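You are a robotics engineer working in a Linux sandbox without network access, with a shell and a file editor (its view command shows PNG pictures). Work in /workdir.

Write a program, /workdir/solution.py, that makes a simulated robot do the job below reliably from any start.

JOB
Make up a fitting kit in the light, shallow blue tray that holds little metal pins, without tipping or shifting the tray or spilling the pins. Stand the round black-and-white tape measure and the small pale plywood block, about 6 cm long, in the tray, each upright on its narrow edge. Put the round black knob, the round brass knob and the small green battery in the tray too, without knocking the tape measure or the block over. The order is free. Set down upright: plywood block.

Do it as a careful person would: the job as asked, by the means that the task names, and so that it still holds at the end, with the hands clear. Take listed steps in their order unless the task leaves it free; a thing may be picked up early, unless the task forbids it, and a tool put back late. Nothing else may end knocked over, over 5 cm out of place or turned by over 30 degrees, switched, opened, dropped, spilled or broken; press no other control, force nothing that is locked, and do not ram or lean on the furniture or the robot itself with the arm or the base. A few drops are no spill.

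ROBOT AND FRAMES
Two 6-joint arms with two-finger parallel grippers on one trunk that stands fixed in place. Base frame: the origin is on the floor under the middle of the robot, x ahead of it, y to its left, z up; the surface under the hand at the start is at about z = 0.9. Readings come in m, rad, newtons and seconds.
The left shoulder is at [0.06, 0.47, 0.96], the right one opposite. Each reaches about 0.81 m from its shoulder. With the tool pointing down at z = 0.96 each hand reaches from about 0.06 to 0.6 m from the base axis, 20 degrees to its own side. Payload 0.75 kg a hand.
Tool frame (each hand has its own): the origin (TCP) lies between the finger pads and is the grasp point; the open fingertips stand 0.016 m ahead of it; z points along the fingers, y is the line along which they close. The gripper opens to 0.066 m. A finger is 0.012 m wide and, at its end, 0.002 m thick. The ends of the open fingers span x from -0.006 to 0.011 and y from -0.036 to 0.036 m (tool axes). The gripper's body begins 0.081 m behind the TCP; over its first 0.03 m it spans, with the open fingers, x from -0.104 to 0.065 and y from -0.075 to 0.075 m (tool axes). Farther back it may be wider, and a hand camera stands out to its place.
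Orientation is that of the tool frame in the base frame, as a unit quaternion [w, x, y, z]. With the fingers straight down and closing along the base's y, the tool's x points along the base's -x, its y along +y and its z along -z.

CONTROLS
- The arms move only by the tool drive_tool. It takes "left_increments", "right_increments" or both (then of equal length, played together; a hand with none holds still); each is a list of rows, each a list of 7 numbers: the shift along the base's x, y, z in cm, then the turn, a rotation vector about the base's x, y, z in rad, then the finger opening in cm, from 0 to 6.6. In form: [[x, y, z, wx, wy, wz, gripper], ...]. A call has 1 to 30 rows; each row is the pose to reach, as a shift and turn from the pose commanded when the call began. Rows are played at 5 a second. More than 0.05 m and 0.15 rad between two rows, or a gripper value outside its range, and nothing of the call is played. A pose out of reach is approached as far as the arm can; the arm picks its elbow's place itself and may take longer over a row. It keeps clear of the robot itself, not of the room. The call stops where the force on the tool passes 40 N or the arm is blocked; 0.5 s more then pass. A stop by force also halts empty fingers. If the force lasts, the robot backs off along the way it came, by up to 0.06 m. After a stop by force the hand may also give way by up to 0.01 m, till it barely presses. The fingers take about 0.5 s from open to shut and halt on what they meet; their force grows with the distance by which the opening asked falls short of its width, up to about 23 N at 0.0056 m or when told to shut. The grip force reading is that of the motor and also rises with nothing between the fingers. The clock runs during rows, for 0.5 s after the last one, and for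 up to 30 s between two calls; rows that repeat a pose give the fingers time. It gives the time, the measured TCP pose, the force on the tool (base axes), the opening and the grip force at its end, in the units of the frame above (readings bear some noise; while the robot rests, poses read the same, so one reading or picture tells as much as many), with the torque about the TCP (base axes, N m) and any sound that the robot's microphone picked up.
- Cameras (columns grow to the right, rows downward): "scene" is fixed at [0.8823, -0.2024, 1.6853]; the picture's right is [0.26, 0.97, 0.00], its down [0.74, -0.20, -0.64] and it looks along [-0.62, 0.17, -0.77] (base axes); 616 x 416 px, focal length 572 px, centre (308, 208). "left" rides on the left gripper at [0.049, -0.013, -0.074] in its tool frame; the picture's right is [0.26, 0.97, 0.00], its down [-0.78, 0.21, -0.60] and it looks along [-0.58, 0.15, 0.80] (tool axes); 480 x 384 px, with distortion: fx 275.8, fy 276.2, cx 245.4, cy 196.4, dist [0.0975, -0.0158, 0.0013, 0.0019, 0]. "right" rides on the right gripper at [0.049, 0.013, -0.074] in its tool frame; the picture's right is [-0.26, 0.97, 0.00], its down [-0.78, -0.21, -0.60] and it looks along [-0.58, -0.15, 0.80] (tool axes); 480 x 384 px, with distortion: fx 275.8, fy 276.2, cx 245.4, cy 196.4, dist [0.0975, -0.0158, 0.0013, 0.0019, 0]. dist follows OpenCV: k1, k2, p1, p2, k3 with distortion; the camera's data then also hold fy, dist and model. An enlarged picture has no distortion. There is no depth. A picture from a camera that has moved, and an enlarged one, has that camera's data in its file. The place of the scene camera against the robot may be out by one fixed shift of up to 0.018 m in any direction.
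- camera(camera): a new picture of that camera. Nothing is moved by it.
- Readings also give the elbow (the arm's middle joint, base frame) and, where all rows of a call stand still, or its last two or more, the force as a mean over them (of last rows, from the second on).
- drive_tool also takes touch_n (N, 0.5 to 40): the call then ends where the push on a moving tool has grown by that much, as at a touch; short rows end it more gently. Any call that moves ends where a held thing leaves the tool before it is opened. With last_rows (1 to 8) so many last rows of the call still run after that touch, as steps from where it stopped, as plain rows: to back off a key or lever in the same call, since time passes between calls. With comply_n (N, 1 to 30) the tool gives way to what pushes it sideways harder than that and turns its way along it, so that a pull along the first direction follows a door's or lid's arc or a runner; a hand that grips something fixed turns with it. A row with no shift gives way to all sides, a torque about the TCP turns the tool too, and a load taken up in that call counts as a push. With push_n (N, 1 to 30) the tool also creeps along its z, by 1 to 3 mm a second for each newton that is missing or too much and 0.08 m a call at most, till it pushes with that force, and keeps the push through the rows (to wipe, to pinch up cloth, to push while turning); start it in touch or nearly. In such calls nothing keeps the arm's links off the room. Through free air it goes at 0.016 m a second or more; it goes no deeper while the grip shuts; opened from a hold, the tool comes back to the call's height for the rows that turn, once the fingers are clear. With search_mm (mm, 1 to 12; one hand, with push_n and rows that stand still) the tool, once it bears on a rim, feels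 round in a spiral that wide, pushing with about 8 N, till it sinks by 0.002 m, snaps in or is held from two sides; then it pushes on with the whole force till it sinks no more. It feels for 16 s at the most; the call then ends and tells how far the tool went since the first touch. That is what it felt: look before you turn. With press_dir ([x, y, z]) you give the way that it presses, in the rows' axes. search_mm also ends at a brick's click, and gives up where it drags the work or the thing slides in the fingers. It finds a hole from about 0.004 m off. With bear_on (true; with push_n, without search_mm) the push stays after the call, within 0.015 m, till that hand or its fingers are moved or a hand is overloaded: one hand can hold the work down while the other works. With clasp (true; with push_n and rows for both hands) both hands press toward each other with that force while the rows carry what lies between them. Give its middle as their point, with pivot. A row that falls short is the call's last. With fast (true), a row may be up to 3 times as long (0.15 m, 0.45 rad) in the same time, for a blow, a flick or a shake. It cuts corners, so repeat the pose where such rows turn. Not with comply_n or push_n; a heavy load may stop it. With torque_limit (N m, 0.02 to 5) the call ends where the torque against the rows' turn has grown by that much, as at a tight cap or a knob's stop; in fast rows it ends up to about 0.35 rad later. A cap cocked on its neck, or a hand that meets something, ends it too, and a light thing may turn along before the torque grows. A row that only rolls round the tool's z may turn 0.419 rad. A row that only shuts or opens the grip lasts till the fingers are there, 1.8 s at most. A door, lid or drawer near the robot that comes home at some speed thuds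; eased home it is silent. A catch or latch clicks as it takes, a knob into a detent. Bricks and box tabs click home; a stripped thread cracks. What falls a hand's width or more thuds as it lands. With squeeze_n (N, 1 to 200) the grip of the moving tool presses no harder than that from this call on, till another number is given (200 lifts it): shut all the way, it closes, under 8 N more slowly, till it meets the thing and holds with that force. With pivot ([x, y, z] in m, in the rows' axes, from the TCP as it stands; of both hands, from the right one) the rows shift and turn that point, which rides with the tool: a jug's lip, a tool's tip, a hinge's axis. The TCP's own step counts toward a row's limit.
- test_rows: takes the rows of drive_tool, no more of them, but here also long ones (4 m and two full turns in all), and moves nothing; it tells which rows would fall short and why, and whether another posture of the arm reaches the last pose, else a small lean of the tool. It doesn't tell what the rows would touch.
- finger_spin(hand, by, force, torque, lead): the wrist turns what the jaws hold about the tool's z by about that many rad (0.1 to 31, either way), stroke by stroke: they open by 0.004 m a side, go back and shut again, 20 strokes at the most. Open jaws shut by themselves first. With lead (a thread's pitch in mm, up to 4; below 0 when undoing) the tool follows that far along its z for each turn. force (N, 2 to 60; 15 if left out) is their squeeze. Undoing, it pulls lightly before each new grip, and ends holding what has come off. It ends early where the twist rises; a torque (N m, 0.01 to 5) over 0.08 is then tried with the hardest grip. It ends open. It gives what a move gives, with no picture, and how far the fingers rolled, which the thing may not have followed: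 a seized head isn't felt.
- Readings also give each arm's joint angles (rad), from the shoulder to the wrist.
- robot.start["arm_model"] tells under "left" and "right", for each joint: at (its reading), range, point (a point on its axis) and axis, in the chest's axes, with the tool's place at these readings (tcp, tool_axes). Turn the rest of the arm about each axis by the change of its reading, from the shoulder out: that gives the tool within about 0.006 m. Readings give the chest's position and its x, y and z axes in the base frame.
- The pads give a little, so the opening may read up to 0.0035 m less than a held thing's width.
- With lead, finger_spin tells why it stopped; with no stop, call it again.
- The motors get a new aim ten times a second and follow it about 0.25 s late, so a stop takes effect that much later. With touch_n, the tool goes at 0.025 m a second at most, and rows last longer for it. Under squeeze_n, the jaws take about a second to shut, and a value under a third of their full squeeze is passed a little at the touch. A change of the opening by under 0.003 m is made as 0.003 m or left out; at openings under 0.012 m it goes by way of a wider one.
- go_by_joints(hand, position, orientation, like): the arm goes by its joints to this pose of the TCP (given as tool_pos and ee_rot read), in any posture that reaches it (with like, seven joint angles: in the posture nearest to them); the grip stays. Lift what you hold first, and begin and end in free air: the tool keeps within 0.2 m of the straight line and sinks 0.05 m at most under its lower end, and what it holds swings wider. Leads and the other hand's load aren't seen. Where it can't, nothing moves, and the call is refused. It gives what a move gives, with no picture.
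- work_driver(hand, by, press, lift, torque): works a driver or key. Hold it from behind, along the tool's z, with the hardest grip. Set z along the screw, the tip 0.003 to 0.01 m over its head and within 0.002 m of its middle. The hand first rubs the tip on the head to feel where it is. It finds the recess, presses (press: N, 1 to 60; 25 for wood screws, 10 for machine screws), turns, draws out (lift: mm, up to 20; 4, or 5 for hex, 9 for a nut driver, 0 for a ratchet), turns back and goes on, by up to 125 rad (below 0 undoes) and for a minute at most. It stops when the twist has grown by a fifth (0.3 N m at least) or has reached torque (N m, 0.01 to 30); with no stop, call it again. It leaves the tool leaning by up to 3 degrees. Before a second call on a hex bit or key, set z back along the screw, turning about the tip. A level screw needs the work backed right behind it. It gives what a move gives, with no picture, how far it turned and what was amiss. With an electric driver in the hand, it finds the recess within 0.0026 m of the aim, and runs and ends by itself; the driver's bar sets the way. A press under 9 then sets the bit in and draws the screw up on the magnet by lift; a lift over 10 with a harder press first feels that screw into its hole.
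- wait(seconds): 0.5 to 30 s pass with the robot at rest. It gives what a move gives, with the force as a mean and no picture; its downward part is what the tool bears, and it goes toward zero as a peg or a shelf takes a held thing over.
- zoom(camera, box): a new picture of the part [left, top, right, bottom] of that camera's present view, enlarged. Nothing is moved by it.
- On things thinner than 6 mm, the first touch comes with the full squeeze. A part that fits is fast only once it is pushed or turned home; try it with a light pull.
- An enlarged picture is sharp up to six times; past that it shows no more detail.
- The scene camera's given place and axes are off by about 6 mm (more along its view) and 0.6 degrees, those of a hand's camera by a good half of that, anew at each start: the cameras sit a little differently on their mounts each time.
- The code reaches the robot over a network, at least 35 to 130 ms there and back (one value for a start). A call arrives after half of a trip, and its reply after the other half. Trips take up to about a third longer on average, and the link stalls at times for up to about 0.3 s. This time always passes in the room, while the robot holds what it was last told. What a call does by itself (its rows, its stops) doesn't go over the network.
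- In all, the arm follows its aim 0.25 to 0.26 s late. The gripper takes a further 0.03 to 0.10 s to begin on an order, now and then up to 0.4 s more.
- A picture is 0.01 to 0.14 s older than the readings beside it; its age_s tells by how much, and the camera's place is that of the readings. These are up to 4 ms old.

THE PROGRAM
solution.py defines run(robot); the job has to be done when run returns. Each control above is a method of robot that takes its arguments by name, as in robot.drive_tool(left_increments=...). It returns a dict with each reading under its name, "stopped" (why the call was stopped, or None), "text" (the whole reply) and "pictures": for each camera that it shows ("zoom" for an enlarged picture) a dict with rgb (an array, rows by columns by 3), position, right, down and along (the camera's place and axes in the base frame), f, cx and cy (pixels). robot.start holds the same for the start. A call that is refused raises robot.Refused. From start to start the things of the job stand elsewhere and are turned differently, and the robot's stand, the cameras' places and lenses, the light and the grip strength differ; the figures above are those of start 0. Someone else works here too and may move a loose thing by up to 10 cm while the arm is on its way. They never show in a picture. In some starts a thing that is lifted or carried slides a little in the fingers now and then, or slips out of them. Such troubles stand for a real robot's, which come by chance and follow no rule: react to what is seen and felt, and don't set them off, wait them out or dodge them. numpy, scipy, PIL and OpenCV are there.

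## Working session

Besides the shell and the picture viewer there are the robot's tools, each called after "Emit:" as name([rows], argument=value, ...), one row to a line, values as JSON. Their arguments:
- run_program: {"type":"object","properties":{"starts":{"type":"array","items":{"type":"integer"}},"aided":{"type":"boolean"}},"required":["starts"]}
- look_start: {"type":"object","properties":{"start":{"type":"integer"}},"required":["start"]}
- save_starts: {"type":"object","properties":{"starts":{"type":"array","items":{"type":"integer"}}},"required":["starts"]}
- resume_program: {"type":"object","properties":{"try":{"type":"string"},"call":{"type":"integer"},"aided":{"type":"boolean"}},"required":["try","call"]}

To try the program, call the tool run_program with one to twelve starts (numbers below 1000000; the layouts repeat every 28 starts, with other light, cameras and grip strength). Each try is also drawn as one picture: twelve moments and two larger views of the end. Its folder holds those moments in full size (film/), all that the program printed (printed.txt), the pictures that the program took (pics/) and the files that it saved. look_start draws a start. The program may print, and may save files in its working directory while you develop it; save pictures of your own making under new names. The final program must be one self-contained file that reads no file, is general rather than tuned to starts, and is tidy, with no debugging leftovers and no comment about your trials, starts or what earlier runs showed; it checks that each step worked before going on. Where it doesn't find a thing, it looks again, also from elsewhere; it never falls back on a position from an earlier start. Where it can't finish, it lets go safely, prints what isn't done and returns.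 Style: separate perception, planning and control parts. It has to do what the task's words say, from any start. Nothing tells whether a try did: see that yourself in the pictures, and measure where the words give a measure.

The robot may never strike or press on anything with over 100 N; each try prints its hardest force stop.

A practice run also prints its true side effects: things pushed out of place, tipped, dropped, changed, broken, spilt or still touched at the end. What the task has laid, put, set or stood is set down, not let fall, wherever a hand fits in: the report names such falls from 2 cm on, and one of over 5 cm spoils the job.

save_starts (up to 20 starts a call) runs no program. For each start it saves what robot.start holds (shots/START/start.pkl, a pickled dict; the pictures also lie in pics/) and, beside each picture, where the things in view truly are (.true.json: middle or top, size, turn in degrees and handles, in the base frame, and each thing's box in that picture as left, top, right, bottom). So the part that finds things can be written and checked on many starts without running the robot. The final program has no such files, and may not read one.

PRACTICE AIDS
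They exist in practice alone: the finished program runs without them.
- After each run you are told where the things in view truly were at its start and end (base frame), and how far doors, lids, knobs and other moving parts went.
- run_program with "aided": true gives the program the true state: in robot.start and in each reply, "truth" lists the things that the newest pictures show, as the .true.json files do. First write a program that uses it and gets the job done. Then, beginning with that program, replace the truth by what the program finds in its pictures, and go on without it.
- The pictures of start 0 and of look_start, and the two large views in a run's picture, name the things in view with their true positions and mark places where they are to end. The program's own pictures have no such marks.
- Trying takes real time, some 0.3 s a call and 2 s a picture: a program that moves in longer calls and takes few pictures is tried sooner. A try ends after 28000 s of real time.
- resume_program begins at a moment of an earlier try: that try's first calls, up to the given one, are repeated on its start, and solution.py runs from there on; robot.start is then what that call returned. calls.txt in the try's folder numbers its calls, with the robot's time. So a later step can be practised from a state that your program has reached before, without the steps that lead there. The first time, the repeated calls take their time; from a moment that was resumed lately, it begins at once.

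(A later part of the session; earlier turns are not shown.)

Emit:
run_program(starts=[293,294,295,296,297,298,299,300,301,302,303,304])

```text
start 293: the program ran to its end; ended at 502 s after 334 calls; force stops 0; side effects: none; picture: runs/018_start293/film.png
truly, at the start (base frame, m): tape measure middle [0.524, -0.152, 0.933], turned 20.0 degrees; hardware tray top [0.515, -0.002, 0.903], turned -160.0 degrees; plywood sample middle [0.392, 0.221, 0.925], turned -76.0 degrees; fresh battery middle [0.326, 0.335, 0.908], turned -88.0 degrees; hardware tray middle [0.515, -0.002, 0.917], turned -158.0 degrees; black knob middle [0.307, -0.059, 0.916], turned 86.0 degrees; cabinet knob middle [0.406, -0.327, 0.916], turned -112.0 degrees; shelf pin middle [0.441, 0.017, 0.906], turned -132.0 degrees; shelf pin middle [0.45, -0.009, 0.906], turned -158.0 degrees; face frame rail middle [0.46, -0.725, 0.909], turned -90.0 degrees; shelf pin middle [0.473, 0.029, 0.906], turned -142.0 degrees; shelf pin middle [0.483, 0.002, 0.906], turned -134.0 degrees; shelf pin middle [0.506, 0.04, 0.906], turned -144.0 degrees; face frame rail middle [0.46, -0.8, 0.909], turned -90.0 degrees; shelf pin middle [0.515, 0.014, 0.906], turned -134.0 degrees; shelf pin middle [0.538, 0.052, 0.906], turned -165.0 degrees
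truly, at the end (base frame, m): tape measure middle [0.479, -0.042, 0.937], turned 23.0 degrees; hardware tray top [0.517, -0.001, 0.903], turned -160.0 degrees; plywood sample middle [0.555, -0.027, 0.929], turned -60.0 degrees; fresh battery middle [0.558, 0.032, 0.917], turned -56.0 degrees; hardware tray middle [0.517, -0.001, 0.917], turned -158.0 degrees; black knob middle [0.459, 0.007, 0.92], turned 76.0 degrees; cabinet knob middle [0.529, -0.001, 0.92], turned -79.0 degrees; face frame rail middle [0.46, -0.725, 0.909], turned -90.0 degrees; face frame rail middle [0.46, -0.8, 0.909], turned -90.0 degrees; wood screw middle [0.597, -0.51, 0.927], slid to 0.0 (shut 0.0, open 0.014); wood screw middle [0.595, -0.39, 0.927], slid to 0.0 (shut 0.0, open 0.014); drawer side middle [0.595, -0.39, 0.913], turned 91.0 degrees
truly, parts that move: wood screw slides from 0 (shut) to 14 (open) mm: 0 at the start, 0 to 0 on the way, 0 at the end
The kit is complete.

start 294: the program ran to its end; ended at 497 s after 382 calls; force stops 0; side effects: none; picture: runs/018_start294/film.png
truly, at the start (base frame, m): tape measure middle [0.331, -0.272, 0.933], turned 39.0 degrees; hardware tray top [0.393, -0.119, 0.903], turned 168.0 degrees; plywood sample middle [0.478, 0.187, 0.925], turned -151.0 degrees; fresh battery middle [0.347, 0.194, 0.908], turned -59.0 degrees; hardware tray middle [0.393, -0.119, 0.917], turned 170.0 degrees; black knob middle [0.406, -0.328, 0.916], turned 158.0 degrees; cabinet knob middle [0.445, -0.407, 0.916], turned -149.0 degrees; shelf pin middle [0.334, -0.091, 0.906], turned 170.0 degrees; shelf pin middle [0.34, -0.064, 0.906], turned -164.0 degrees; shelf pin middle [0.368, -0.098, 0.906], turned -166.0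 degrees; shelf pin middle [0.374, -0.071, 0.906], turned -173.0 degrees; shelf pin middle [0.402, -0.105, 0.906], turned -166.0 degrees; shelf pin middle [0.43, -0.14, 0.906], turned 165.0 degrees; shelf pin middle [0.407, -0.078, 0.906], turned -176.0 degrees; shelf pin middle [0.435, -0.112, 0.906], turned 143.0 degrees; shelf pin middle [0.464, -0.147, 0.906], turned 166.0 degrees
truly, at the end (base frame, m): tape measure middle [0.343, -0.13, 0.937], turned -4.0 degrees; hardware tray top [0.394, -0.118, 0.903], turned 168.0 degrees; plywood sample middle [0.405, -0.146, 0.929], turned -166.0 degrees; fresh battery middle [0.448, -0.11, 0.917], turned -172.0 degrees; hardware tray middle [0.394, -0.118, 0.917], turned 170.0 degrees; black knob middle [0.351, -0.078, 0.92], turned -150.0 degrees; cabinet knob middle [0.442, -0.161, 0.92], turned -85.0 degrees; small drawer front middle [0.4, 0.69, 0.909], turned 180.0 degrees; face frame rail middle [0.46, -0.725, 0.909], turned -90.0 degrees; face frame rail middle [0.46, -0.8, 0.909], turned -90.0 degrees; wood screw middle [0.597, -0.51, 0.927], slid to 0.0 (shut 0.0, open 0.014); drawer side middle [0.595, -0.39, 0.913], turned 91.0 degrees
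truly, parts that move: wood screw slides from 0 (shut) to 14 (open) mm: 0 at the start, 0 to 0 on the way, 0 at the end
The kit is complete.

start 295: the program ran to its end; ended at 558 s after 348 calls; force stops 0; side effects: none; picture: runs/018_start295/film.png
truly, at the start (base frame, m): tape measure middle [0.454, -0.268, 0.933], turned -20.0 degrees; hardware tray top [0.476, -0.084, 0.903], turned -173.0 degrees; plywood sample middle [0.59, 0.172, 0.925], turned 112.0 degrees; fresh battery middle [0.567, 0.371, 0.908], turned -92.0 degrees; hardware tray middle [0.476, -0.084, 0.917], turned -171.0 degrees; black knob middle [0.452, -0.336, 0.916], turned -84.0 degrees; cabinet knob middle [0.582, -0.364, 0.916], turned -162.0 degrees; shelf pin middle [0.411, -0.077, 0.906], turned -171.0 degrees; shelf pin middle [0.408, -0.049, 0.906], turned -145.0 degrees; shelf pin middle [0.442, -0.045, 0.906], turned -154.0 degrees; shelf pin middle [0.446, -0.073, 0.906], turned -147.0 degrees; shelf pin middle [0.476, -0.041, 0.906], turned -157.0 degrees; shelf pin middle [0.48, -0.068, 0.906], turned -147.0 degrees; shelf pin middle [0.51, -0.036, 0.906], turned -177.0 degrees; shelf pin middle [0.518, -0.092, 0.906], turned -176.0 degrees; shelf pin middle [0.514, -0.064, 0.906], turned 162.0 degrees
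truly, at the end (base frame, m): tape measure middle [0.468, -0.113, 0.937], turned -170.0 degrees; hardware tray top [0.476, -0.084, 0.903], turned -173.0 degrees; plywood sample middle [0.412, -0.12, 0.929], turned 9.0 degrees; fresh battery middle [0.441, -0.07, 0.917], turned -80.0 degrees; hardware tray middle [0.476, -0.084, 0.917], turned -171.0 degrees; black knob middle [0.528, -0.108, 0.92], turned -23.0 degrees; cabinet knob middle [0.524, -0.049, 0.92], turned -179.0 degrees; face frame rail middle [0.56, -0.725, 0.909], turned -90.0 degrees; face frame rail middle [0.56, -0.8, 0.909], turned -90.0 degrees; wood screw middle [0.697, -0.51, 0.927], slid to 0.0 (shut 0.0, open 0.014)
truly, parts that move: wood screw slides from 0 (shut) to 14 (open) mm: 0 at the start, 0 to 0 on the way, 0 at the end
The kit is complete.

start 296: the program ran to its end; ended at 601 s after 419 calls; force stops 0; side effects: none; picture: runs/018_start296/film.png
truly, at the start (base frame, m): tape measure middle [0.583, -0.267, 0.933], turned 91.0 degrees; hardware tray top [0.52, 0.048, 0.903], turned -108.0 degrees; plywood sample middle [0.544, 0.238, 0.925], turned -27.0 degrees; fresh battery middle [0.567, 0.355, 0.908], turned -125.0 degrees; hardware tray middle [0.52, 0.048, 0.917], turned -106.0 degrees; black knob middle [0.519, -0.232, 0.916], turned 89.0 degrees; cabinet knob middle [0.416, -0.237, 0.916], turned -113.0 degrees; shelf pin middle [0.47, 0.034, 0.906], turned -90.0 degrees; shelf pin middle [0.481, 0.067, 0.906], turned -92.0 degrees; shelf pin middle [0.459, 0.001, 0.906], turned -80.0 degrees; shelf pin middle [0.492, 0.1, 0.906], turned -113.0 degrees; shelf pin middle [0.503, 0.132, 0.906], turned -131.0 degrees; shelf pin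 middle [0.497, 0.025, 0.906], turned -83.0 degrees; shelf pin middle [0.508, 0.058, 0.906], turned -82.0 degrees; shelf pin middle [0.486, -0.007, 0.906], turned -107.0 degrees; shelf pin middle [0.518, 0.091, 0.906], turned -134.0 degrees
truly, at the end (base frame, m): tape measure middle [0.537, -0.001, 0.937], turned 70.0 degrees; plywood sample middle [0.548, 0.052, 0.929], turned -108.0 degrees; fresh battery middle [0.516, 0.1, 0.917], turned 166.0 degrees; hardware tray middle [0.521, 0.048, 0.917], turned -106.0 degrees; black knob middle [0.486, -0.011, 0.925], turned 123.0 degrees; cabinet knob middle [0.572, 0.091, 0.92], turned -158.0 degrees; face frame rail middle [0.56, -0.675, 0.909], turned -90.0 degrees; face frame rail middle [0.56, -0.75, 0.909], turned -90.0 degrees
truly, parts that move: wood screw slides from 0 (shut) to 14 (open) mm: 0 at the start, 0 to 0 on the way, 0 at the end
Setback: the black knob is no longer where it was.
The kit is complete.

start 297: the program ran to its end; ended at 576 s after 404 calls; force stops 0; side effects: none; picture: runs/018_start297/film.png
truly, at the start (base frame, m): tape measure middle [0.367, -0.152, 0.933], turned -82.0 degrees; hardware tray top [0.407, 0.104, 0.903], turned 173.0 degrees; plywood sample middle [0.457, 0.233, 0.925], turned -107.0 degrees; fresh battery middle [0.497, 0.424, 0.908], turned -162.0 degrees; hardware tray middle [0.407, 0.104, 0.917], turned 175.0 degrees; black knob middle [0.364, -0.232, 0.916], turned 33.0 degrees; cabinet knob middle [0.524, -0.338, 0.916], turned -141.0 degrees; shelf pin middle [0.346, 0.127, 0.906], turned 174.0 degrees; shelf pin middle [0.35, 0.155, 0.906], turned -159.0 degrees; shelf pin middle [0.38, 0.123, 0.906], turned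 -162.0 degrees; shelf pin middle [0.384, 0.15, 0.906], turned -169.0 degrees; shelf pin middle [0.415, 0.118, 0.906], turned -161.0 degrees; shelf pin middle [0.418, 0.146, 0.906], turned -171.0 degrees; shelf pin middle [0.445, 0.086, 0.906], turned 170.0 degrees; shelf pin middle [0.449, 0.114, 0.906], turned 147.0 degrees; shelf pin middle [0.452, 0.142, 0.906], turned 168.0 degrees
truly, at the end (base frame, m): tape measure middle [0.36, 0.083, 0.937], turned -11.0 degrees; hardware tray top [0.408, 0.106, 0.903], turned 173.0 degrees; plywood sample middle [0.459, 0.066, 0.929], turned -99.0 degrees; fresh battery middle [0.37, 0.124, 0.917], turned -11.0 degrees; hardware tray middle [0.408, 0.106, 0.917], turned 175.0 degrees; black knob middle [0.465, 0.125, 0.92], turned 146.0 degrees; cabinet knob middle [0.426, 0.105, 0.92], turned -116.0 degrees; small drawer front middle [0.45, 0.74, 0.909], turned 180.0 degrees; face frame rail middle [0.51, -0.675, 0.909], turned -90.0 degrees; face frame rail middle [0.51, -0.75, 0.909], turned -90.0 degrees; wood screw middle [0.647, -0.46, 0.927], slid to 0.0 (shut 0.0, open 0.014)
truly, parts that move: wood screw slides from 0 (shut) to 14 (open) mm: 0 at the start, 0 to 0 on the way, 0 at the end
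The kit is complete.

start 298: the program ran to its end; ended at 463 s after 331 calls; force stops 0; side effects: none; picture: runs/018_start298/film.png
truly, at the start (base frame, m): tape measure middle [0.436, -0.166, 0.933], turned -118.0 degrees; hardware tray top [0.466, 0.0, 0.903], turned 9.0 degrees; plywood sample middle [0.516, 0.144, 0.925], turned 28.0 degrees; fresh battery middle [0.405, 0.259, 0.908], turned -7.0 degrees; hardware tray middle [0.466, 0.0, 0.917], turned 11.0 degrees; black knob middle [0.311, -0.228, 0.916], turned -74.0 degrees; cabinet knob middle [0.371, -0.336, 0.916], turned 143.0 degrees; shelf pin middle [0.39, 0.001, 0.906], turned 7.0 degrees; shelf pin middle [0.399, -0.054, 0.906], turned -13.0 degrees; shelf pin middle [0.394, -0.026, 0.906], turned 8.0 degrees; shelf pin middle [0.424, 0.007, 0.906], turned 6.0 degrees; shelf pin middle [0.429, -0.021, 0.906], turned -17.0 degrees; shelf pin middle [0.433, -0.049, 0.906], turned 4.0 degrees; shelf pin middle [0.463, -0.016, 0.906], turned 35.0 degrees; shelf pin middle [0.467, -0.043, 0.906], turned 25.0 degrees; shelf pin middle [0.497, -0.01, 0.906], turned 35.0 degrees
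truly, at the end (base frame, m): tape measure middle [0.51, 0.035, 0.937], turned -155.0 degrees; hardware tray top [0.466, 0.0, 0.903], turned 9.0 degrees; plywood sample middle [0.405, 0.023, 0.929], turned 104.0 degrees; fresh battery middle [0.533, -0.014, 0.917], turned -33.0 degrees; hardware tray middle [0.466, 0.0, 0.917], turned 11.0 degrees; black knob middle [0.417, -0.035, 0.92], turned 167.0 degrees; cabinet knob middle [0.454, 0.007, 0.92], turned 131.0 degrees; face frame rail middle [0.46, -0.675, 0.909], turned -90.0 degrees; face frame rail middle [0.46, -0.75, 0.909], turned -90.0 degrees; wood screw middle [0.597, -0.46, 0.927], slid to 0.0 (shut 0.0, open 0.014); oak block middle [0.62, 0.74, 0.932], turned -180.0 degrees; wood screw middle [0.595, -0.34, 0.927], slid to 0.0 (shut 0.0, open 0.014); drawer side middle [0.595, -0.34, 0.913], turned 91.0 degrees
truly, parts that move: wood screw slides from 0 (shut) to 14 (open) mm: 0 at the start, 0 to 0 on the way, 0 at the end
The kit is complete.

start 299: the program ran to its end; ended at 530 s after 348 calls; force stops 0; side effects: none; picture: runs/018_start299/film.png
truly, at the start (base frame, m): tape measure middle [0.468, -0.356, 0.933], turned 100.0 degrees; hardware tray top [0.541, -0.034, 0.903], turned -20.0 degrees; plywood sample middle [0.531, 0.121, 0.925], turned -168.0 degrees; fresh battery middle [0.519, 0.357, 0.908], turned 19.0 degrees; hardware tray middle [0.541, -0.034, 0.917], turned -18.0 degrees; black knob middle [0.412, -0.271, 0.916], turned 158.0 degrees; cabinet knob middle [0.447, -0.188, 0.916], turned -56.0 degrees; shelf pin middle [0.466, -0.022, 0.906], turned -21.0 degrees; shelf pin middle [0.475, 0.004, 0.906], turned -22.0 degrees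; shelf pin middle [0.456, -0.049, 0.906], turned -43.0 degrees; shelf pin middle [0.498, -0.034, 0.906], turned -46.0 degrees; shelf pin middle [0.508, -0.008, 0.906], turned -23.0 degrees; shelf pin middle [0.488, -0.06, 0.906], turned -25.0 degrees; shelf pin middle [0.53, -0.046, 0.906], turned 6.0 degrees; shelf pin middle [0.521, -0.072, 0.906], turned -4.0 degrees; shelf pin middle [0.563, -0.058, 0.906], turned 5.0 degrees
truly, at the end (base frame, m): tape measure middle [0.592, -0.027, 0.937], turned 4.0 degrees; hardware tray top [0.542, -0.033, 0.903], turned -20.0 degrees; plywood sample middle [0.521, 0.013, 0.929], turned -110.0 degrees; fresh battery middle [0.505, -0.016, 0.916], turned -19.0 degrees; hardware tray middle [0.542, -0.033, 0.917], turned -18.0 degrees; black knob middle [0.481, -0.041, 0.92], turned 11.0 degrees; cabinet knob middle [0.542, -0.077, 0.922], turned -28.0 degrees; face frame rail middle [0.51, -0.725, 0.909], turned -90.0 degrees; face frame rail middle [0.51, -0.8, 0.909], turned -90.0 degrees; wood screw middle [0.647, -0.51, 0.927], slid to 0.0 (shut 0.0, open 0.014); wood screw middle [0.645, -0.39, 0.927], slid to 0.0 (shut 0.0, open 0.014)
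truly, parts that move: wood screw slides from 0 (shut) to 14 (open) mm: 0 at the start, 0 to 0 on the way, 0 at the end
The kit is complete.

start 300: the program ran to its end; ended at 510 s after 384 calls; force stops 0; side effects: none; picture: runs/018_start300/film.png
truly, at the start (base frame, m): tape measure middle [0.515, -0.068, 0.933], turned -166.0 degrees; hardware tray top [0.411, 0.109, 0.903], turned 15.0 degrees; plywood sample middle [0.413, 0.288, 0.925], turned -118.0 degrees; fresh battery middle [0.517, 0.404, 0.908], turned -128.0 degrees; hardware tray middle [0.411, 0.109, 0.917], turned 17.0 degrees; black knob middle [0.338, -0.106, 0.916], turned 164.0 degrees; cabinet knob middle [0.499, -0.279, 0.916], turned 76.0 degrees; shelf pin middle [0.335, 0.102, 0.906], turned 13.0 degrees; shelf pin middle [0.369, 0.111, 0.906], turned 12.0 degrees; shelf pin middle [0.343, 0.075, 0.906], turned 15.0 degrees; shelf pin middle [0.35, 0.048, 0.906], turned -7.0 degrees; shelf pin middle [0.376, 0.084, 0.906], turned -10.0 degrees; shelf pin middle [0.384, 0.057, 0.906], turned 11.0 degrees; shelf pin middle [0.443, 0.102, 0.906], turned 41.0 degrees; shelf pin middle [0.45, 0.075, 0.906], turned 34.0 degrees; shelf pin middle [0.476, 0.111, 0.906], turned 17.0 degrees
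truly, at the end (base frame, m): tape measure middle [0.456, 0.145, 0.937], turned -161.0 degrees; plywood sample middle [0.349, 0.125, 0.929], turned -73.0 degrees; fresh battery middle [0.374, 0.075, 0.917], turned 130.0 degrees; hardware tray middle [0.413, 0.111, 0.917], turned 17.0 degrees; black knob middle [0.47, 0.094, 0.92], turned 174.0 degrees; cabinet knob middle [0.398, 0.11, 0.92], turned 58.0 degrees; face frame rail middle [0.51, -0.625, 0.909], turned -90.0 degrees; face frame rail middle [0.51, -0.7, 0.909], turned -90.0 degrees; wood screw middle [0.647, -0.41, 0.927], slid to 0.0 (shut 0.0, open 0.014)
truly, parts that move: wood screw slides from 0 (shut) to 14 (open) mm: 0 at the start, 0 to 0 on the way, 0 at the end
The kit is complete.

start 301: the program ran to its end; ended at 663 s after 436 calls; force stops 0; side effects: none; picture: runs/018_start301/film.png
truly, at the start (base frame, m): tape measure middle [0.362, -0.095, 0.933], turned -134.0 degrees; hardware tray top [0.52, 0.059, 0.903], turned 178.0 degrees; plywood sample middle [0.47, 0.313, 0.925], turned 56.0 degrees; fresh battery middle [0.328, 0.293, 0.908], turned -70.0 degrees; hardware tray middle [0.52, 0.059, 0.917], turned 180.0 degrees; black knob middle [0.289, -0.105, 0.916], turned -81.0 degrees; cabinet knob middle [0.311, -0.182, 0.916], turned 30.0 degrees; shelf pin middle [0.459, 0.105, 0.906], turned -154.0 degrees; shelf pin middle [0.457, 0.077, 0.906], turned 179.0 degrees; shelf pin middle [0.493, 0.103, 0.906], turned -164.0 degrees; shelf pin middle [0.492, 0.075, 0.906], turned -157.0 degrees; shelf pin middle [0.528, 0.102, 0.906], turned -167.0 degrees; shelf pin middle [0.526, 0.074, 0.906], turned -157.0 degrees; shelf pin middle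 [0.562, 0.1, 0.906], turned 173.0 degrees; shelf pin middle [0.561, 0.072, 0.906], turned 152.0 degrees; shelf pin middle [0.56, 0.044, 0.906], turned 175.0 degrees
truly, at the end (base frame, m): tape measure middle [0.474, 0.036, 0.937], turned -164.0 degrees; hardware tray top [0.521, 0.058, 0.903], turned 178.0 degrees; plywood sample middle [0.535, 0.033, 0.929], turned 22.0 degrees; fresh battery middle [0.557, 0.066, 0.917], turned 121.0 degrees; hardware tray middle [0.521, 0.058, 0.917], turned 180.0 degrees; black knob middle [0.476, 0.086, 0.92], turned 5.0 degrees; cabinet knob middle [0.579, 0.023, 0.92], turned 19.0 degrees; face frame rail middle [0.46, -0.625, 0.909], turned -90.0 degrees; face frame rail middle [0.46, -0.7, 0.909], turned -90.0 degrees; small drawer front middle [0.4, 0.79, 0.909], turned 180.0 degrees; bored cabinet door middle [0.64, 0.4, 0.909], turned -90.0 degrees
truly, parts that move: wood screw slides from 0 (shut) to 14 (open) mm: 0 at the start, 0 to 0 on the way, 0 at the end
The kit is complete.

start 302: the program ran to its end; ended at 696 s after 433 calls; force stops 0; side effects: none; picture: runs/018_start302/film.png
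truly, at the start (base frame, m): tape measure middle [0.482, -0.316, 0.933], turned -54.0 degrees; hardware tray top [0.544, -0.032, 0.903], turned 170.0 degrees; plywood sample middle [0.497, 0.112, 0.925], turned 124.0 degrees; fresh battery middle [0.402, 0.271, 0.908], turned 124.0 degrees; hardware tray middle [0.544, -0.032, 0.917], turned 172.0 degrees; black knob middle [0.461, -0.196, 0.916], turned -166.0 degrees; cabinet knob middle [0.365, -0.355, 0.916], turned 42.0 degrees; shelf pin middle [0.489, 0.021, 0.906], turned -162.0 degrees; shelf pin middle [0.484, -0.007, 0.906], turned 172.0 degrees; shelf pin middle [0.523, 0.015, 0.906], turned -171.0 degrees; shelf pin middle [0.518, -0.012, 0.906], turned -164.0 degrees; shelf pin middle [0.557, 0.009, 0.906], turned -174.0 degrees; shelf pin middle [0.552, -0.018, 0.906], turned -164.0 degrees; shelf pin middle [0.591, 0.004, 0.906], turned 166.0 degrees; shelf pin middle [0.586, -0.024, 0.906], turned 145.0 degrees; shelf pin middle [0.581, -0.052, 0.906], turned 167.0 degrees
truly, at the end (base frame, m): tape measure middle [0.497, -0.048, 0.937], turned 2.0 degrees; hardware tray top [0.545, -0.031, 0.903], turned 170.0 degrees; plywood sample middle [0.502, 0.054, 0.926], turned 82.0 degrees; fresh battery middle [0.521, -0.001, 0.917], turned -161.0 degrees; hardware tray middle [0.545, -0.031, 0.917], turned 172.0 degrees; black knob middle [0.601, -0.011, 0.92], turned -134.0 degrees; cabinet knob middle [0.556, -0.04, 0.92], turned -12.0 degrees; face frame rail middle [0.51, -0.725, 0.909], turned -90.0 degrees; face frame rail middle [0.51, -0.8, 0.909], turned -90.0 degrees; wood screw middle [0.647, -0.51, 0.927], slid to 0.0 (shut 0.0, open 0.014); wood screw middle [0.645, -0.39, 0.927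], slid to 0.0 (shut 0.0, open 0.014)
truly, parts that move: wood screw slides from 0 (shut) to 14 (open) mm: 0 at the start, 0 to 0 on the way, 0 at the end
Setback: the plywood block slipped out of the fingers.
Not done: plywood block.

start 303: the program ran to its end; ended at 546 s after 386 calls; force stops 0; side effects: none; picture: runs/018_start303/film.png
truly, at the start (base frame, m): tape measure middle [0.401, -0.15, 0.933], turned 98.0 degrees; hardware tray top [0.52, 0.084, 0.903], turned 166.0 degrees; plywood sample middle [0.5, 0.23, 0.925], turned -64.0 degrees; fresh battery middle [0.384, 0.258, 0.908], turned -10.0 degrees; hardware tray middle [0.52, 0.084, 0.917], turned 168.0 degrees; black knob middle [0.377, -0.042, 0.916], turned -151.0 degrees; cabinet knob middle [0.536, -0.115, 0.916], turned 64.0 degrees; shelf pin middle [0.469, 0.141, 0.906], turned -166.0 degrees; shelf pin middle [0.462, 0.114, 0.906], turned 167.0 degrees; shelf pin middle [0.503, 0.133, 0.906], turned -176.0 degrees; shelf pin middle [0.496, 0.106, 0.906], turned -169.0 degrees; shelf pin middle [0.536, 0.124, 0.906], turned -178.0 degrees; shelf pin middle [0.529, 0.097, 0.906], turned -168.0 degrees; shelf pin middle [0.57, 0.116, 0.906], turned 161.0 degrees; shelf pin middle [0.563, 0.089, 0.906], turned 140.0 degrees; shelf pin middle [0.556, 0.062, 0.906], turned 163.0 degrees
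truly, at the end (base frame, m): tape measure middle [0.469, 0.067, 0.937], turned 156.0 degrees; hardware tray top [0.521, 0.083, 0.903], turned 166.0 degrees; plywood sample middle [0.54, 0.043, 0.929], turned -117.0 degrees; fresh battery middle [0.521, 0.092, 0.917], turned -37.0 degrees; hardware tray middle [0.521, 0.083, 0.917], turned 168.0 degrees; black knob middle [0.579, 0.096, 0.92], turned -115.0 degrees; cabinet knob middle [0.48, 0.124, 0.92], turned -29.0 degrees; face frame rail middle [0.51, -0.675, 0.909], turned -90.0 degrees; face frame rail middle [0.51, -0.75, 0.909], turned -90.0 degrees; wood screw middle [0.647, -0.46, 0.927], slid to 0.0 (shut 0.0, open 0.014)
truly, parts that move: wood screw slides from 0 (shut) to 14 (open) mm: 0 at the start, 0 to 0 on the way, 0 at the end
The kit is complete.

start 304: the program ran to its end; ended at 469 s after 329 calls; force stops 0; side effects: none; picture: runs/018_start304/film.png
truly, at the start (base frame, m): tape measure middle [0.471, -0.199, 0.933], turned 20.0 degrees; hardware tray top [0.355, 0.05, 0.903], turned -153.0 degrees; plywood sample middle [0.401, 0.212, 0.925], turned -31.0 degrees; fresh battery middle [0.482, 0.383, 0.908], turned 26.0 degrees; hardware tray middle [0.355, 0.05, 0.917], turned -151.0 degrees; black knob middle [0.483, -0.122, 0.916], turned -49.0 degrees; cabinet knob middle [0.476, -0.331, 0.916], turned 126.0 degrees; shelf pin middle [0.279, 0.06, 0.906], turned -125.0 degrees; shelf pin middle [0.31, 0.075, 0.906], turned -135.0 degrees; shelf pin middle [0.341, 0.091, 0.906], turned -137.0 degrees; shelf pin middle [0.292, 0.035, 0.906], turned -151.0 degrees; shelf pin middle [0.323, 0.05, 0.906], turned -127.0 degrees; shelf pin middle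 [0.353, 0.066, 0.906], turned -127.0 degrees; shelf pin middle [0.371, 0.107, 0.906], turned -157.0 degrees; shelf pin middle [0.384, 0.082, 0.906], turned -179.0 degrees; shelf pin middle [0.402, 0.122, 0.906], turned -175.0 degrees
truly, at the end (base frame, m): tape measure middle [0.327, 0.005, 0.937], turned 25.0 degrees; hardware tray top [0.355, 0.051, 0.903], turned -153.0 degrees; plywood sample middle [0.41, 0.032, 0.929], turned -61.0 degrees; fresh battery middle [0.393, 0.089, 0.917], turned -30.0 degrees; hardware tray middle [0.355, 0.051, 0.917], turned -151.0 degrees; black knob middle [0.371, 0.056, 0.92], turned 57.0 degrees; cabinet knob middle [0.296, 0.049, 0.917], turned 157.0 degrees; face frame rail middle [0.46, -0.675, 0.909], turned -90.0 degrees; small drawer front middle [0.4, 0.74, 0.909], turned 180.0 degrees; face frame rail middle [0.46, -0.75, 0.909], turned -90.0 degrees; oak block middle [0.62, 0.74, 0.932], turned -180.0 degrees; wood screw middle [0.595, -0.34, 0.927], slid to 0.0 (shut 0.0, open 0.014); drawer side middle [0.595, -0.34, 0.913], turned 91.0 degrees
truly, parts that move: wood screw slides from 0 (shut) to 14 (open) mm: 0 at the start, 0 to 0 on the way, 0 at the end
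The kit is complete.
```

View /workdir/runs/018_start302/film.png

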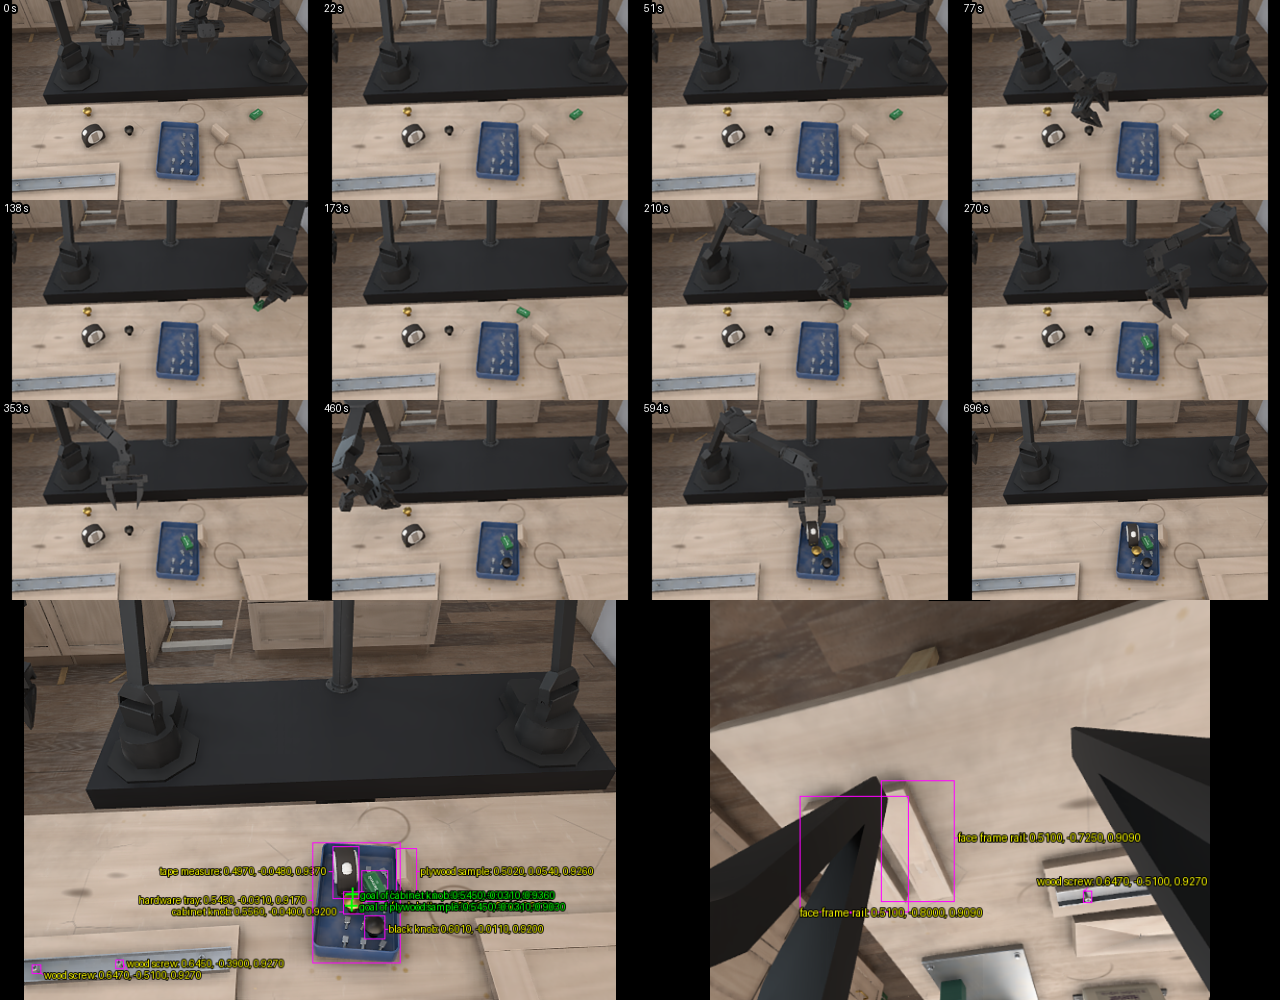

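```bash
cd /workdir/runs/018_start302; ls; ls pics | grep png | wc -l; wc -l calls.txt; cut -c1-150 calls.txt | sed -n '1,3p'; ls pics | grep png | tr '\n' ' ' | cut -c1-3500
```

```text
calls.txt
film
film.png
pics
printed.txt
solution.py
280
433 calls.txt
1 6.7 s drive_tool
2 11.7 s drive_tool
3 15.9 s drive_tool
000_left.png 000_right.png 000_scene.png 006_zoom.png 007_zoom.png 008_zoom.png 009_zoom.png 010_zoom.png 011_zoom.png 013_zoom.png 014_zoom.png 015_zoom.png 016_zoom.png 017_zoom.png 018_zoom.png 019_zoom.png 020_zoom.png 021_zoom.png 022_zoom.png 024_zoom.png 025_zoom.png 026_zoom.png 027_zoom.png 029_zoom.png 032_left.png 033_zoom.png 035_left.png 036_zoom.png 039_left.png 040_zoom.png 042_left.png 043_zoom.png 046_left.png 047_zoom.png 052_right.png 053_zoom.png 056_right.png 057_zoom.png 059_right.png 060_zoom.png 063_right.png 064_zoom.png 066_right.png 067_zoom.png 070_zoom.png 071_zoom.png 072_zoom.png 073_zoom.png 074_zoom.png 075_zoom.png 076_zoom.png 077_zoom.png 078_zoom.png 081_left.png 082_zoom.png 083_zoom.png 084_zoom.png 085_zoom.png 086_zoom.png 087_zoom.png 089_left.png 090_zoom.png 099_zoom.png 100_left.png 103_zoom.png 105_left.png 106_left.png 107_zoom.png 108_zoom.png 109_zoom.png 110_zoom.png 111_zoom.png 114_zoom.png 115_left.png 128_zoom.png 129_zoom.png 130_zoom.png 131_zoom.png 132_zoom.png 133_zoom.png 134_zoom.png 135_zoom.png 136_zoom.png 139_right.png 140_zoom.png 141_zoom.png 142_zoom.png 143_zoom.png 144_zoom.png 145_zoom.png 147_right.png 148_zoom.png 159_zoom.png 160_right.png 163_zoom.png 164_right.png 165_right.png 166_zoom.png 167_zoom.png 168_zoom.png 169_zoom.png 170_zoom.png 174_zoom.png 175_right.png 188_zoom.png 189_zoom.png 190_zoom.png 191_zoom.png 192_zoom.png 193_zoom.png 194_zoom.png 195_zoom.png 196_zoom.png 200_left.png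 201_zoom.png 202_zoom.png 203_zoom.png 204_zoom.png 205_zoom.png 206_zoom.png 208_left.png 209_zoom.png 218_zoom.png 219_left.png 228_zoom.png 229_zoom.png 230_zoom.png 231_zoom.png 232_zoom.png 233_zoom.png 234_zoom.png 236_zoom.png 237_zoom.png 238_zoom.png 239_zoom.png 240_zoom.png 241_zoom.png 242_zoom.png 243_zoom.png 244_zoom.png 247_right.png 248_zoom.png 249_zoom.png 250_zoom.png 251_zoom.png 252_zoom.png 253_zoom.png 255_right.png 256_zoom.png 257_zoom.png 258_zoom.png 259_zoom.png 269_zoom.png 270_right.png 274_zoom.png 275_right.png 276_right.png 277_zoom.png 278_zoom.png 279_zoom.png 280_zoom.png 281_zoom.png 286_zoom.png 287_right.png 299_zoom.png 300_zoom.png 301_zoom.png 302_zoom.png 303_zoom.png 304_zoom.png 305_zoom.png 306_zoom.png 307_zoom.png 310_right.png 311_zoom.png 312_zoom.png 313_zoom.png 314_zoom.png 315_zoom.png 316_zoom.png 318_right.png 319_zoom.png 326_zoom.png 327_right.png 332_zoom.png 333_right.png 334_right.png 335_zoom.png 336_zoom.png 337_zoom.png 338_zoom.png 339_zoom.png 342_zoom.png 343_right.png 357_zoom.png 358_zoom.png 359_zoom.png 360_zoom.png 361_zoom.png 362_zoom.png 363_zoom.png 364_zoom.png 365_zoom.png 368_right.png 369_zoom.png 370_zoom.png 371_zoom.png 372_zoom.png 373_zoom.png 374_zoom.png 376_right.png 377_zoom.png 384_zoom.png 385_right.png 388_zoom.png 389_right.png 390_right.png 391_zoom.png 392_zoom.png 393_zoom.png 394_zoom.png 395_zoom.png 399_zoom.png 400_right.png 411_zoom.png 412_zoom.png 413_zoom.png 414_zoom.png 415_zoom.png 416_zoom.png 417_zoom.png 418_zoom.png 419_zoom.png 420_zoom.png 423_left.png 424_zoom.png 425_zoom.png 426_zoom.png 427_zoom.png 428_zoom.png 430_left.png 431_zoom.png 432_zoom.png 433_zoom.png 434_zoom.png 435_zoom.png 436_zoom.png 439_right.png 440_zoom.png 442_zoom.png 443_zoom.png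 444_zoom.png 445_zoom.png 446_zoom.png 448_right.png 449_zoom.png 450_zoom.png 451_zoom.png 452_zoom.png 453_zoom.png 454_zoom.png 456_zoom.png 457_zoom.png 458_zoom.png 459_zoom.png 460_zoom.png 461_zoom.
```

```bash
cd /workdir/runs/018_start302/pics; python - <<'E'
import cv2,numpy as np,glob
n=['209_zoom','218_zoom','219_left','228_zoom','230_zoom','231_zoom','232_zoom','412_zoom']
last=sorted(glob.glob('*_zoom.png'))[-9:]
print(last)
n=n+[l[:-4] for l in (last[0],last[2],last[3],last[6])]
ims=[]
for a in n:
    im=cv2.resize(cv2.imread(a+'.png'),(400,280)); cv2.putText(im,a,(3,14),0,.5,(0,255,255),1); ims.append(im)
cv2.imwrite('/workdir/work/p.png',np.vstack([np.hstack(ims[i:i+4]) for i in (0,4,8)]))
E
sed -n 185,205p ../calls.txt
```

```text
['466_zoom.png', '467_zoom.png', '468_zoom.png', '469_zoom.png', '470_zoom.png', '471_zoom.png', '472_zoom.png', '473_zoom.png', '475_zoom.png']
185 285.8 s drive_tool
186 288.3 s drive_tool
187 290.5 s drive_tool
188 291.9 s drive_tool
189 294.8 s drive_tool
190 295.0 s zoom
191 295.1 s camera
192 297.3 s drive_tool
193 302.4 s drive_tool
194 303.4 s drive_tool
195 305.7 s drive_tool
196 307.9 s drive_tool
197 313.4 s drive_tool
198 315.7 s drive_tool
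199 315.8 s zoom
200 316.0 s zoom
201 316.2 s zoom
202 316.8 s zoom
203 317.6 s zoom
204 318.2 s zoom
205 318.7 s zoom
```

View /workdir/work/p.png

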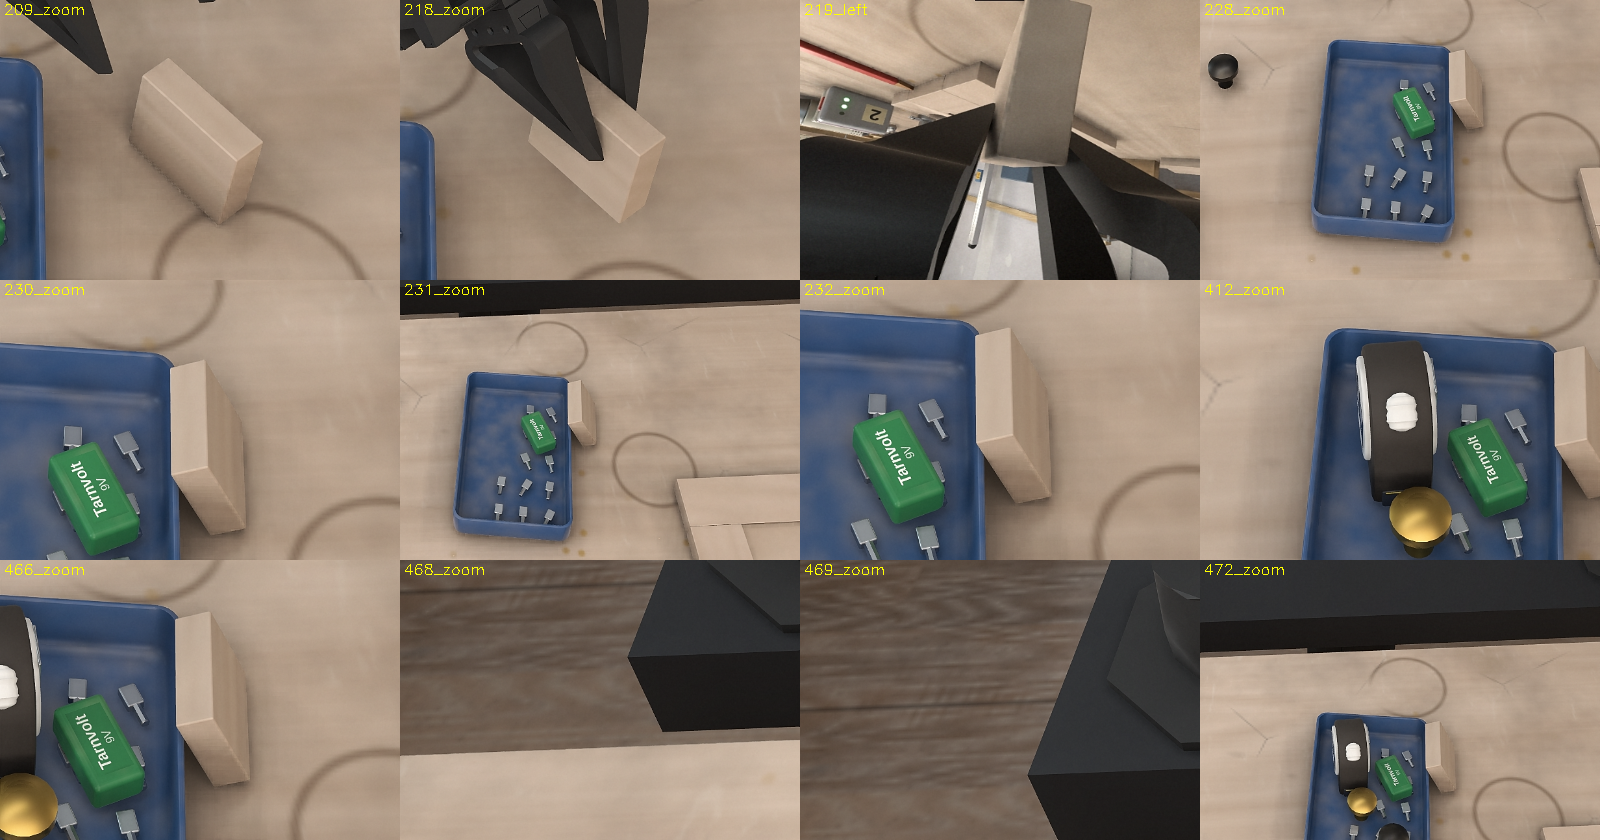

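```bash
cd /workdir; sed -n 135,281p src/20_view.py; grep -n "class Thing" -A42 src/30_survey.py src/10_shapes.py | cut -d- -f3- | head -70
```

```text
        before, here, after = drops[:, 2:-4], drops[:, 3:-3], drops[:, 4:-2]
        merit = np.minimum(here, 4 + 0.1 * here) * np.exp(-(across[3:-3] / reach) ** 2)
        merit *= (here >= before) & (here > after) & (here > 1)
        best = np.arange(len(merit)), merit.argmax(1)
        bend = np.minimum(before[best] - 2 * here[best] + after[best], -1e-6)
        return across[3:-3][best[1]] + np.clip((before[best] - after[best]) / (2 * bend), -1, 1), merit[best] > 0

    def search_maps(self, colour, shrink):
        """For 16 directions of the outward normal, how much each pixel of the shrunk picture looks like an
        edge of that colour; and which pixels have the colour."""
        small = cv2.resize(self.image, None, fx=1 / shrink, fy=1 / shrink, interpolation=cv2.INTER_AREA)
        cues, margin = edge_cues(small, colour), (MAP_MARGIN, MAP_MARGIN + 1)
        y, x = np.mgrid[-6:7, -6:7]
        maps = np.zeros((16,) + small.shape[:2], np.float32)
        for index, angle in enumerate(np.arange(8) * np.pi / 8):
            across, along = x * np.cos(angle) + y * np.sin(angle), y * np.cos(angle) - x * np.sin(angle)
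            kernel = -across * np.exp(-across ** 2 / 1.3 - along ** 2 / (18 if colour == "wood" else 3))
            drops = cv2.filter2D(cues, -1, kernel / kernel[kernel > 0].sum()).reshape(cues.shape)
            if colour == "wood":
                drops -= cv2.blur(drops, (9, 9))
            maps[index], maps[index + 8] = (np.clip(edge_strength(side * drops, colour) / 2 - 0.2, 0, 1) for side in (1, -1))
        maps *= maps > 0.8 * maps.max(0)
        return ([np.pad((cv2.dilate(m, None) + cv2.blur(m, (3, 3))) / 2, margin) for m in maps],
                np.pad(np.float32(has_colour(small, colour)), margin))

    def colour_share(self, shape, pose, others):
        """The share of the shape's main part that shows in its own colour."""
        points = transform(pose, shape.patches(transform(inverse(pose), self.eye[None])[0]))
        points = points[self.shows(points, others)]
        return has_colour(self.sample(self.project(points)), shape.colour).mean() if len(points) else 0.0


@dataclass
class Outline:
    points: np.ndarray
    pixels: np.ndarray
    normals: np.ndarray
    extents: np.ndarray
    colours: np.ndarray
    share_in_view: float


@dataclass
class Match:
    """A shape's pose as one picture has it, and what that picture tells about twists of this pose."""
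    shape: Shape
    pose: np.ndarray
    information: np.ndarray
    support: float  # the share of its outline that lies on edges
    least_support: float  # the same for the edges of the direction that fares worst
    colour_share: float
    share_in_view: float

    @property
    def quality(self):
        return self.support * min(1.0, self.colour_share / 0.7) * min(1.0, 0.7 + self.share_in_view / 2)

    def repeats(self, other):
        """Whether the other match has the same shape in nearly the same place."""
        apart = transform(self.pose @ self.shape.like_turns, self.shape.corners) - transform(other.pose, self.shape.corners)
        return self.shape is other.shape and length(apart).mean(1).min() < 5 * MM


def fit_shape(view, shape, guess, doubt, others, reach):
    """Slide the shape's outline onto edges within `reach` of it; `doubt` is the covariance of the guess's twist."""
    pose, swell = guess, 0.0
    scale = view.pixels_per_metre(transform(guess, shape.middle[None])[0])
    tolerance = max(1.0, 0.5 * MM * scale)
    prior = np.linalg.inv(block_diag(doubt, (0.25 * tolerance) ** 2))
    for share in (1, 0.6, 0.35, 0.2, 0):
        outline = view.outline(shape, pose, others)
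        if len(outline.points) < 12:
            return Match(shape, guess, np.zeros((6, 6)), 0.0, 0.0, 0.0, 0.0)
        window = int(np.clip(share * reach * scale, 2 * tolerance + 0.5, 30))
        offsets, found = view.edge_offsets(outline, window)
        by_shift = np.stack([((view.project(outline.points + 1e-5 * axis) - outline.pixels) * outline.normals).sum(1)
                             for axis in np.eye(3)], 1) / 1e-5
        slopes = np.c_[by_shift, np.cross(outline.points - pose[:3, 3], by_shift), np.ones(len(offsets))]
        worth = np.minimum(outline.extents / (8 * tolerance), 1) * found / (0.3 * tolerance) ** 2
        gone, step = np.append(twist_between(guess, pose), swell), np.zeros(7)
        for width in np.geomspace(window, max(0.7 * tolerance, window / 5), 5):
            weights = worth / (1 + ((offsets - swell - slopes @ step) / width) ** 2) ** 2
            normal = slopes.T @ (slopes * weights[:, None])
            step = np.linalg.solve(normal + prior, slopes.T @ (weights * (offsets - swell)) - prior @ gone)
        close = found & (np.abs(offsets - slopes[:, :6] @ step[:6]) < 1.2 * tolerance)
        pose, swell = twisted(pose, step), swell + step[6]
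    information = normal[:6, :6] - np.outer(normal[6, :6], normal[6, :6]) / (normal[6, 6] + prior[6, 6])
    by_direction = outline.extents * np.cos(bearing(outline.normals) - np.arange(0, 180, 10)[:, None] * DEG) ** 2 + 1e-6
    return Match(shape, pose, information, np.average(close, weights=outline.extents), min(by_direction @ close / by_direction.sum(1)),
                 view.colour_share(shape, pose, others), outline.share_in_view)


def scan_for_shape(view, search_maps, shape, poses, within):
    """Slide the outlines of the poses, all at one spot, over the picture, as far as `within` metres on
    their level. Gives the best (score, shape, pose) for each."""
    middle = transform(poses[0], shape.middle[None])[0]
    shrink = max(1, round(shape.radius * view.pixels_per_metre(middle) / 24))
    around = view.project(middle + within * np.c_[grid([-1, 1], [-1, 1]), np.zeros(4)])
    low, high = np.maximum(around.min(0), 0) // shrink, np.minimum(around.max(0), view.size - 1) // shrink
    if (high <= low).any() or (middle - view.eye) @ view.pose[:3, 2] < 2 * shape.radius:
        return []
    (left, top), (width, height) = low.astype(int), (high - low + 1).astype(int)
    maps, coloured = search_maps(shape.colour, shrink)
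    allowed = cv2.blur(coloured, (25, 25))[top + MAP_MARGIN:, left + MAP_MARGIN:][:height, :width].ravel() > 0.1
    if not allowed.any():
        return []
    places = view.on_level((grid(np.arange(height), np.arange(width))[:, ::-1] + low + 0.5) * shrink - 0.5, middle[2])
    allowed = allowed & (np.abs(places - middle).max(1) <= within)

    def weighted_mean(layers, pixels, weights):
        corners = np.clip(np.round((pixels - view.project(middle)) / shrink), -MAP_MARGIN, MAP_MARGIN) + low + MAP_MARGIN
        return sum(weight * layer[y:y + height, x:x + width]
                   for weight, layer, (x, y) in zip(np.float32(weights / weights.sum()), layers, corners.astype(int))).ravel()

    results = []
    for pose in poses:
        eye = transform(inverse(pose), view.eye[None])[0]
        points, tangents, colours = shape.outline(eye, shape.radius / 9)
        points, tangents = transform(pose, points[colours == shape.colour]), tangents[colours == shape.colour] @ pose[:3, :3].T
        pixels = view.project(points)
        steps = view.project(points + 1e-4 * tangents) - pixels
        directions = np.round(np.arctan2(-steps[:, 0], steps[:, 1]) * 8 / np.pi).astype(int) % 16
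        scores = weighted_mean([maps[direction] for direction in directions], pixels, length(steps)) * allowed
        patches = shape.patches(eye)
        patches = view.project(transform(pose, patches[np.linspace(0, len(patches) - 1, 24).astype(int)]))
        scores *= np.minimum(0.3 + weighted_mean([coloured] * len(patches), patches, np.ones(len(patches))), 1)
        results.append((scores.max(), shape, shifted(pose, places[scores.argmax()] - middle)))
    return results


def search_for_shape(view, stances, centre, span, others):
    """The likeliest matches for a thing that rests within `span` of the centre, turned any way."""
    cells = int(np.ceil(span / (0.075 * length(centre - view.eye) + 5 * MM)))
    offsets = (2 * np.arange(cells) + 1 - cells) * span / cells
    search_maps, matches = cache(view.search_maps), []
    for shape in stances:
        yaws = [0.0] if shape.symmetry == ROUND else np.arange(0, 360 / shape.symmetry, 10) * DEG
        hits = [hit for spot in centre + grid(offsets, offsets, [0.0])
                for hit in scan_for_shape(view, search_maps, shape, level_pose(spot, yaws), 1.1 * span / cells)]
        tried = []
        for score, _, pose in sorted(hits, key=lambda hit: -hit[0]):
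            if score < 0.2 or len(tried) == 6:
                break
            if all(length(twist_between(pose, other) * [100, 100, 100, 4, 4, 4]) > 1 for other in tried):
                tried.append(pose)
                matches.append(fit_shape(view, shape, pose, FOUND_DOUBT, others, 6 * MM))
    return matches
src/10_shapes.py:202:class Thing:
    """Something to be found: its stances, the upright one first, and in which of them it stays where."""
    name: str
    stances: list
    mass: float = 0.0
    must_stand: bool = False
    shape: Shape = None
    stay: "Stay" = None

    @property
    def pose(self):
        return self.stay.pose

    @property
    def middle(self):
        return transform(self.pose, self.shape.middle[None])[0]

    @property
    def stands(self):
        """Whether it is upright, and rests neither on a pin at one side nor on another thing."""
        return self.shape is self.stances[0] and abs(self.pose[2, 1]) < np.sin(7 * DEG) and tilt_of(self.pose) < 15 * DEG


def kit_things():
    tape, block, battery = tape_shape(), block_shape(), battery_shape()
    knobs = [(colour, knob_shape(colour), mass) for colour, mass in (("brass", 0.06), ("black", 0.03))]
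    return [Thing("tape measure", [tape, tape.tipped(0, 90, 1), tape.tipped(0, -90, 1), tape.tipped(1, -90, 1)], 0.18, must_stand=True),
            Thing("plywood block", [block, block.tipped(0, 90, 2), block.tipped(1, 90, 2)], 0.03, must_stand=True),
            Thing("battery", [battery, battery.tipped(0, 90, 2), battery.tipped(1, 90, 2)], 0.045),
            *(Thing(f"{colour} knob", [knob, knob.tipped(1, 70.5, 1), knob.tipped(1, 180, ROUND)], mass) for colour, knob, mass in knobs)]
```

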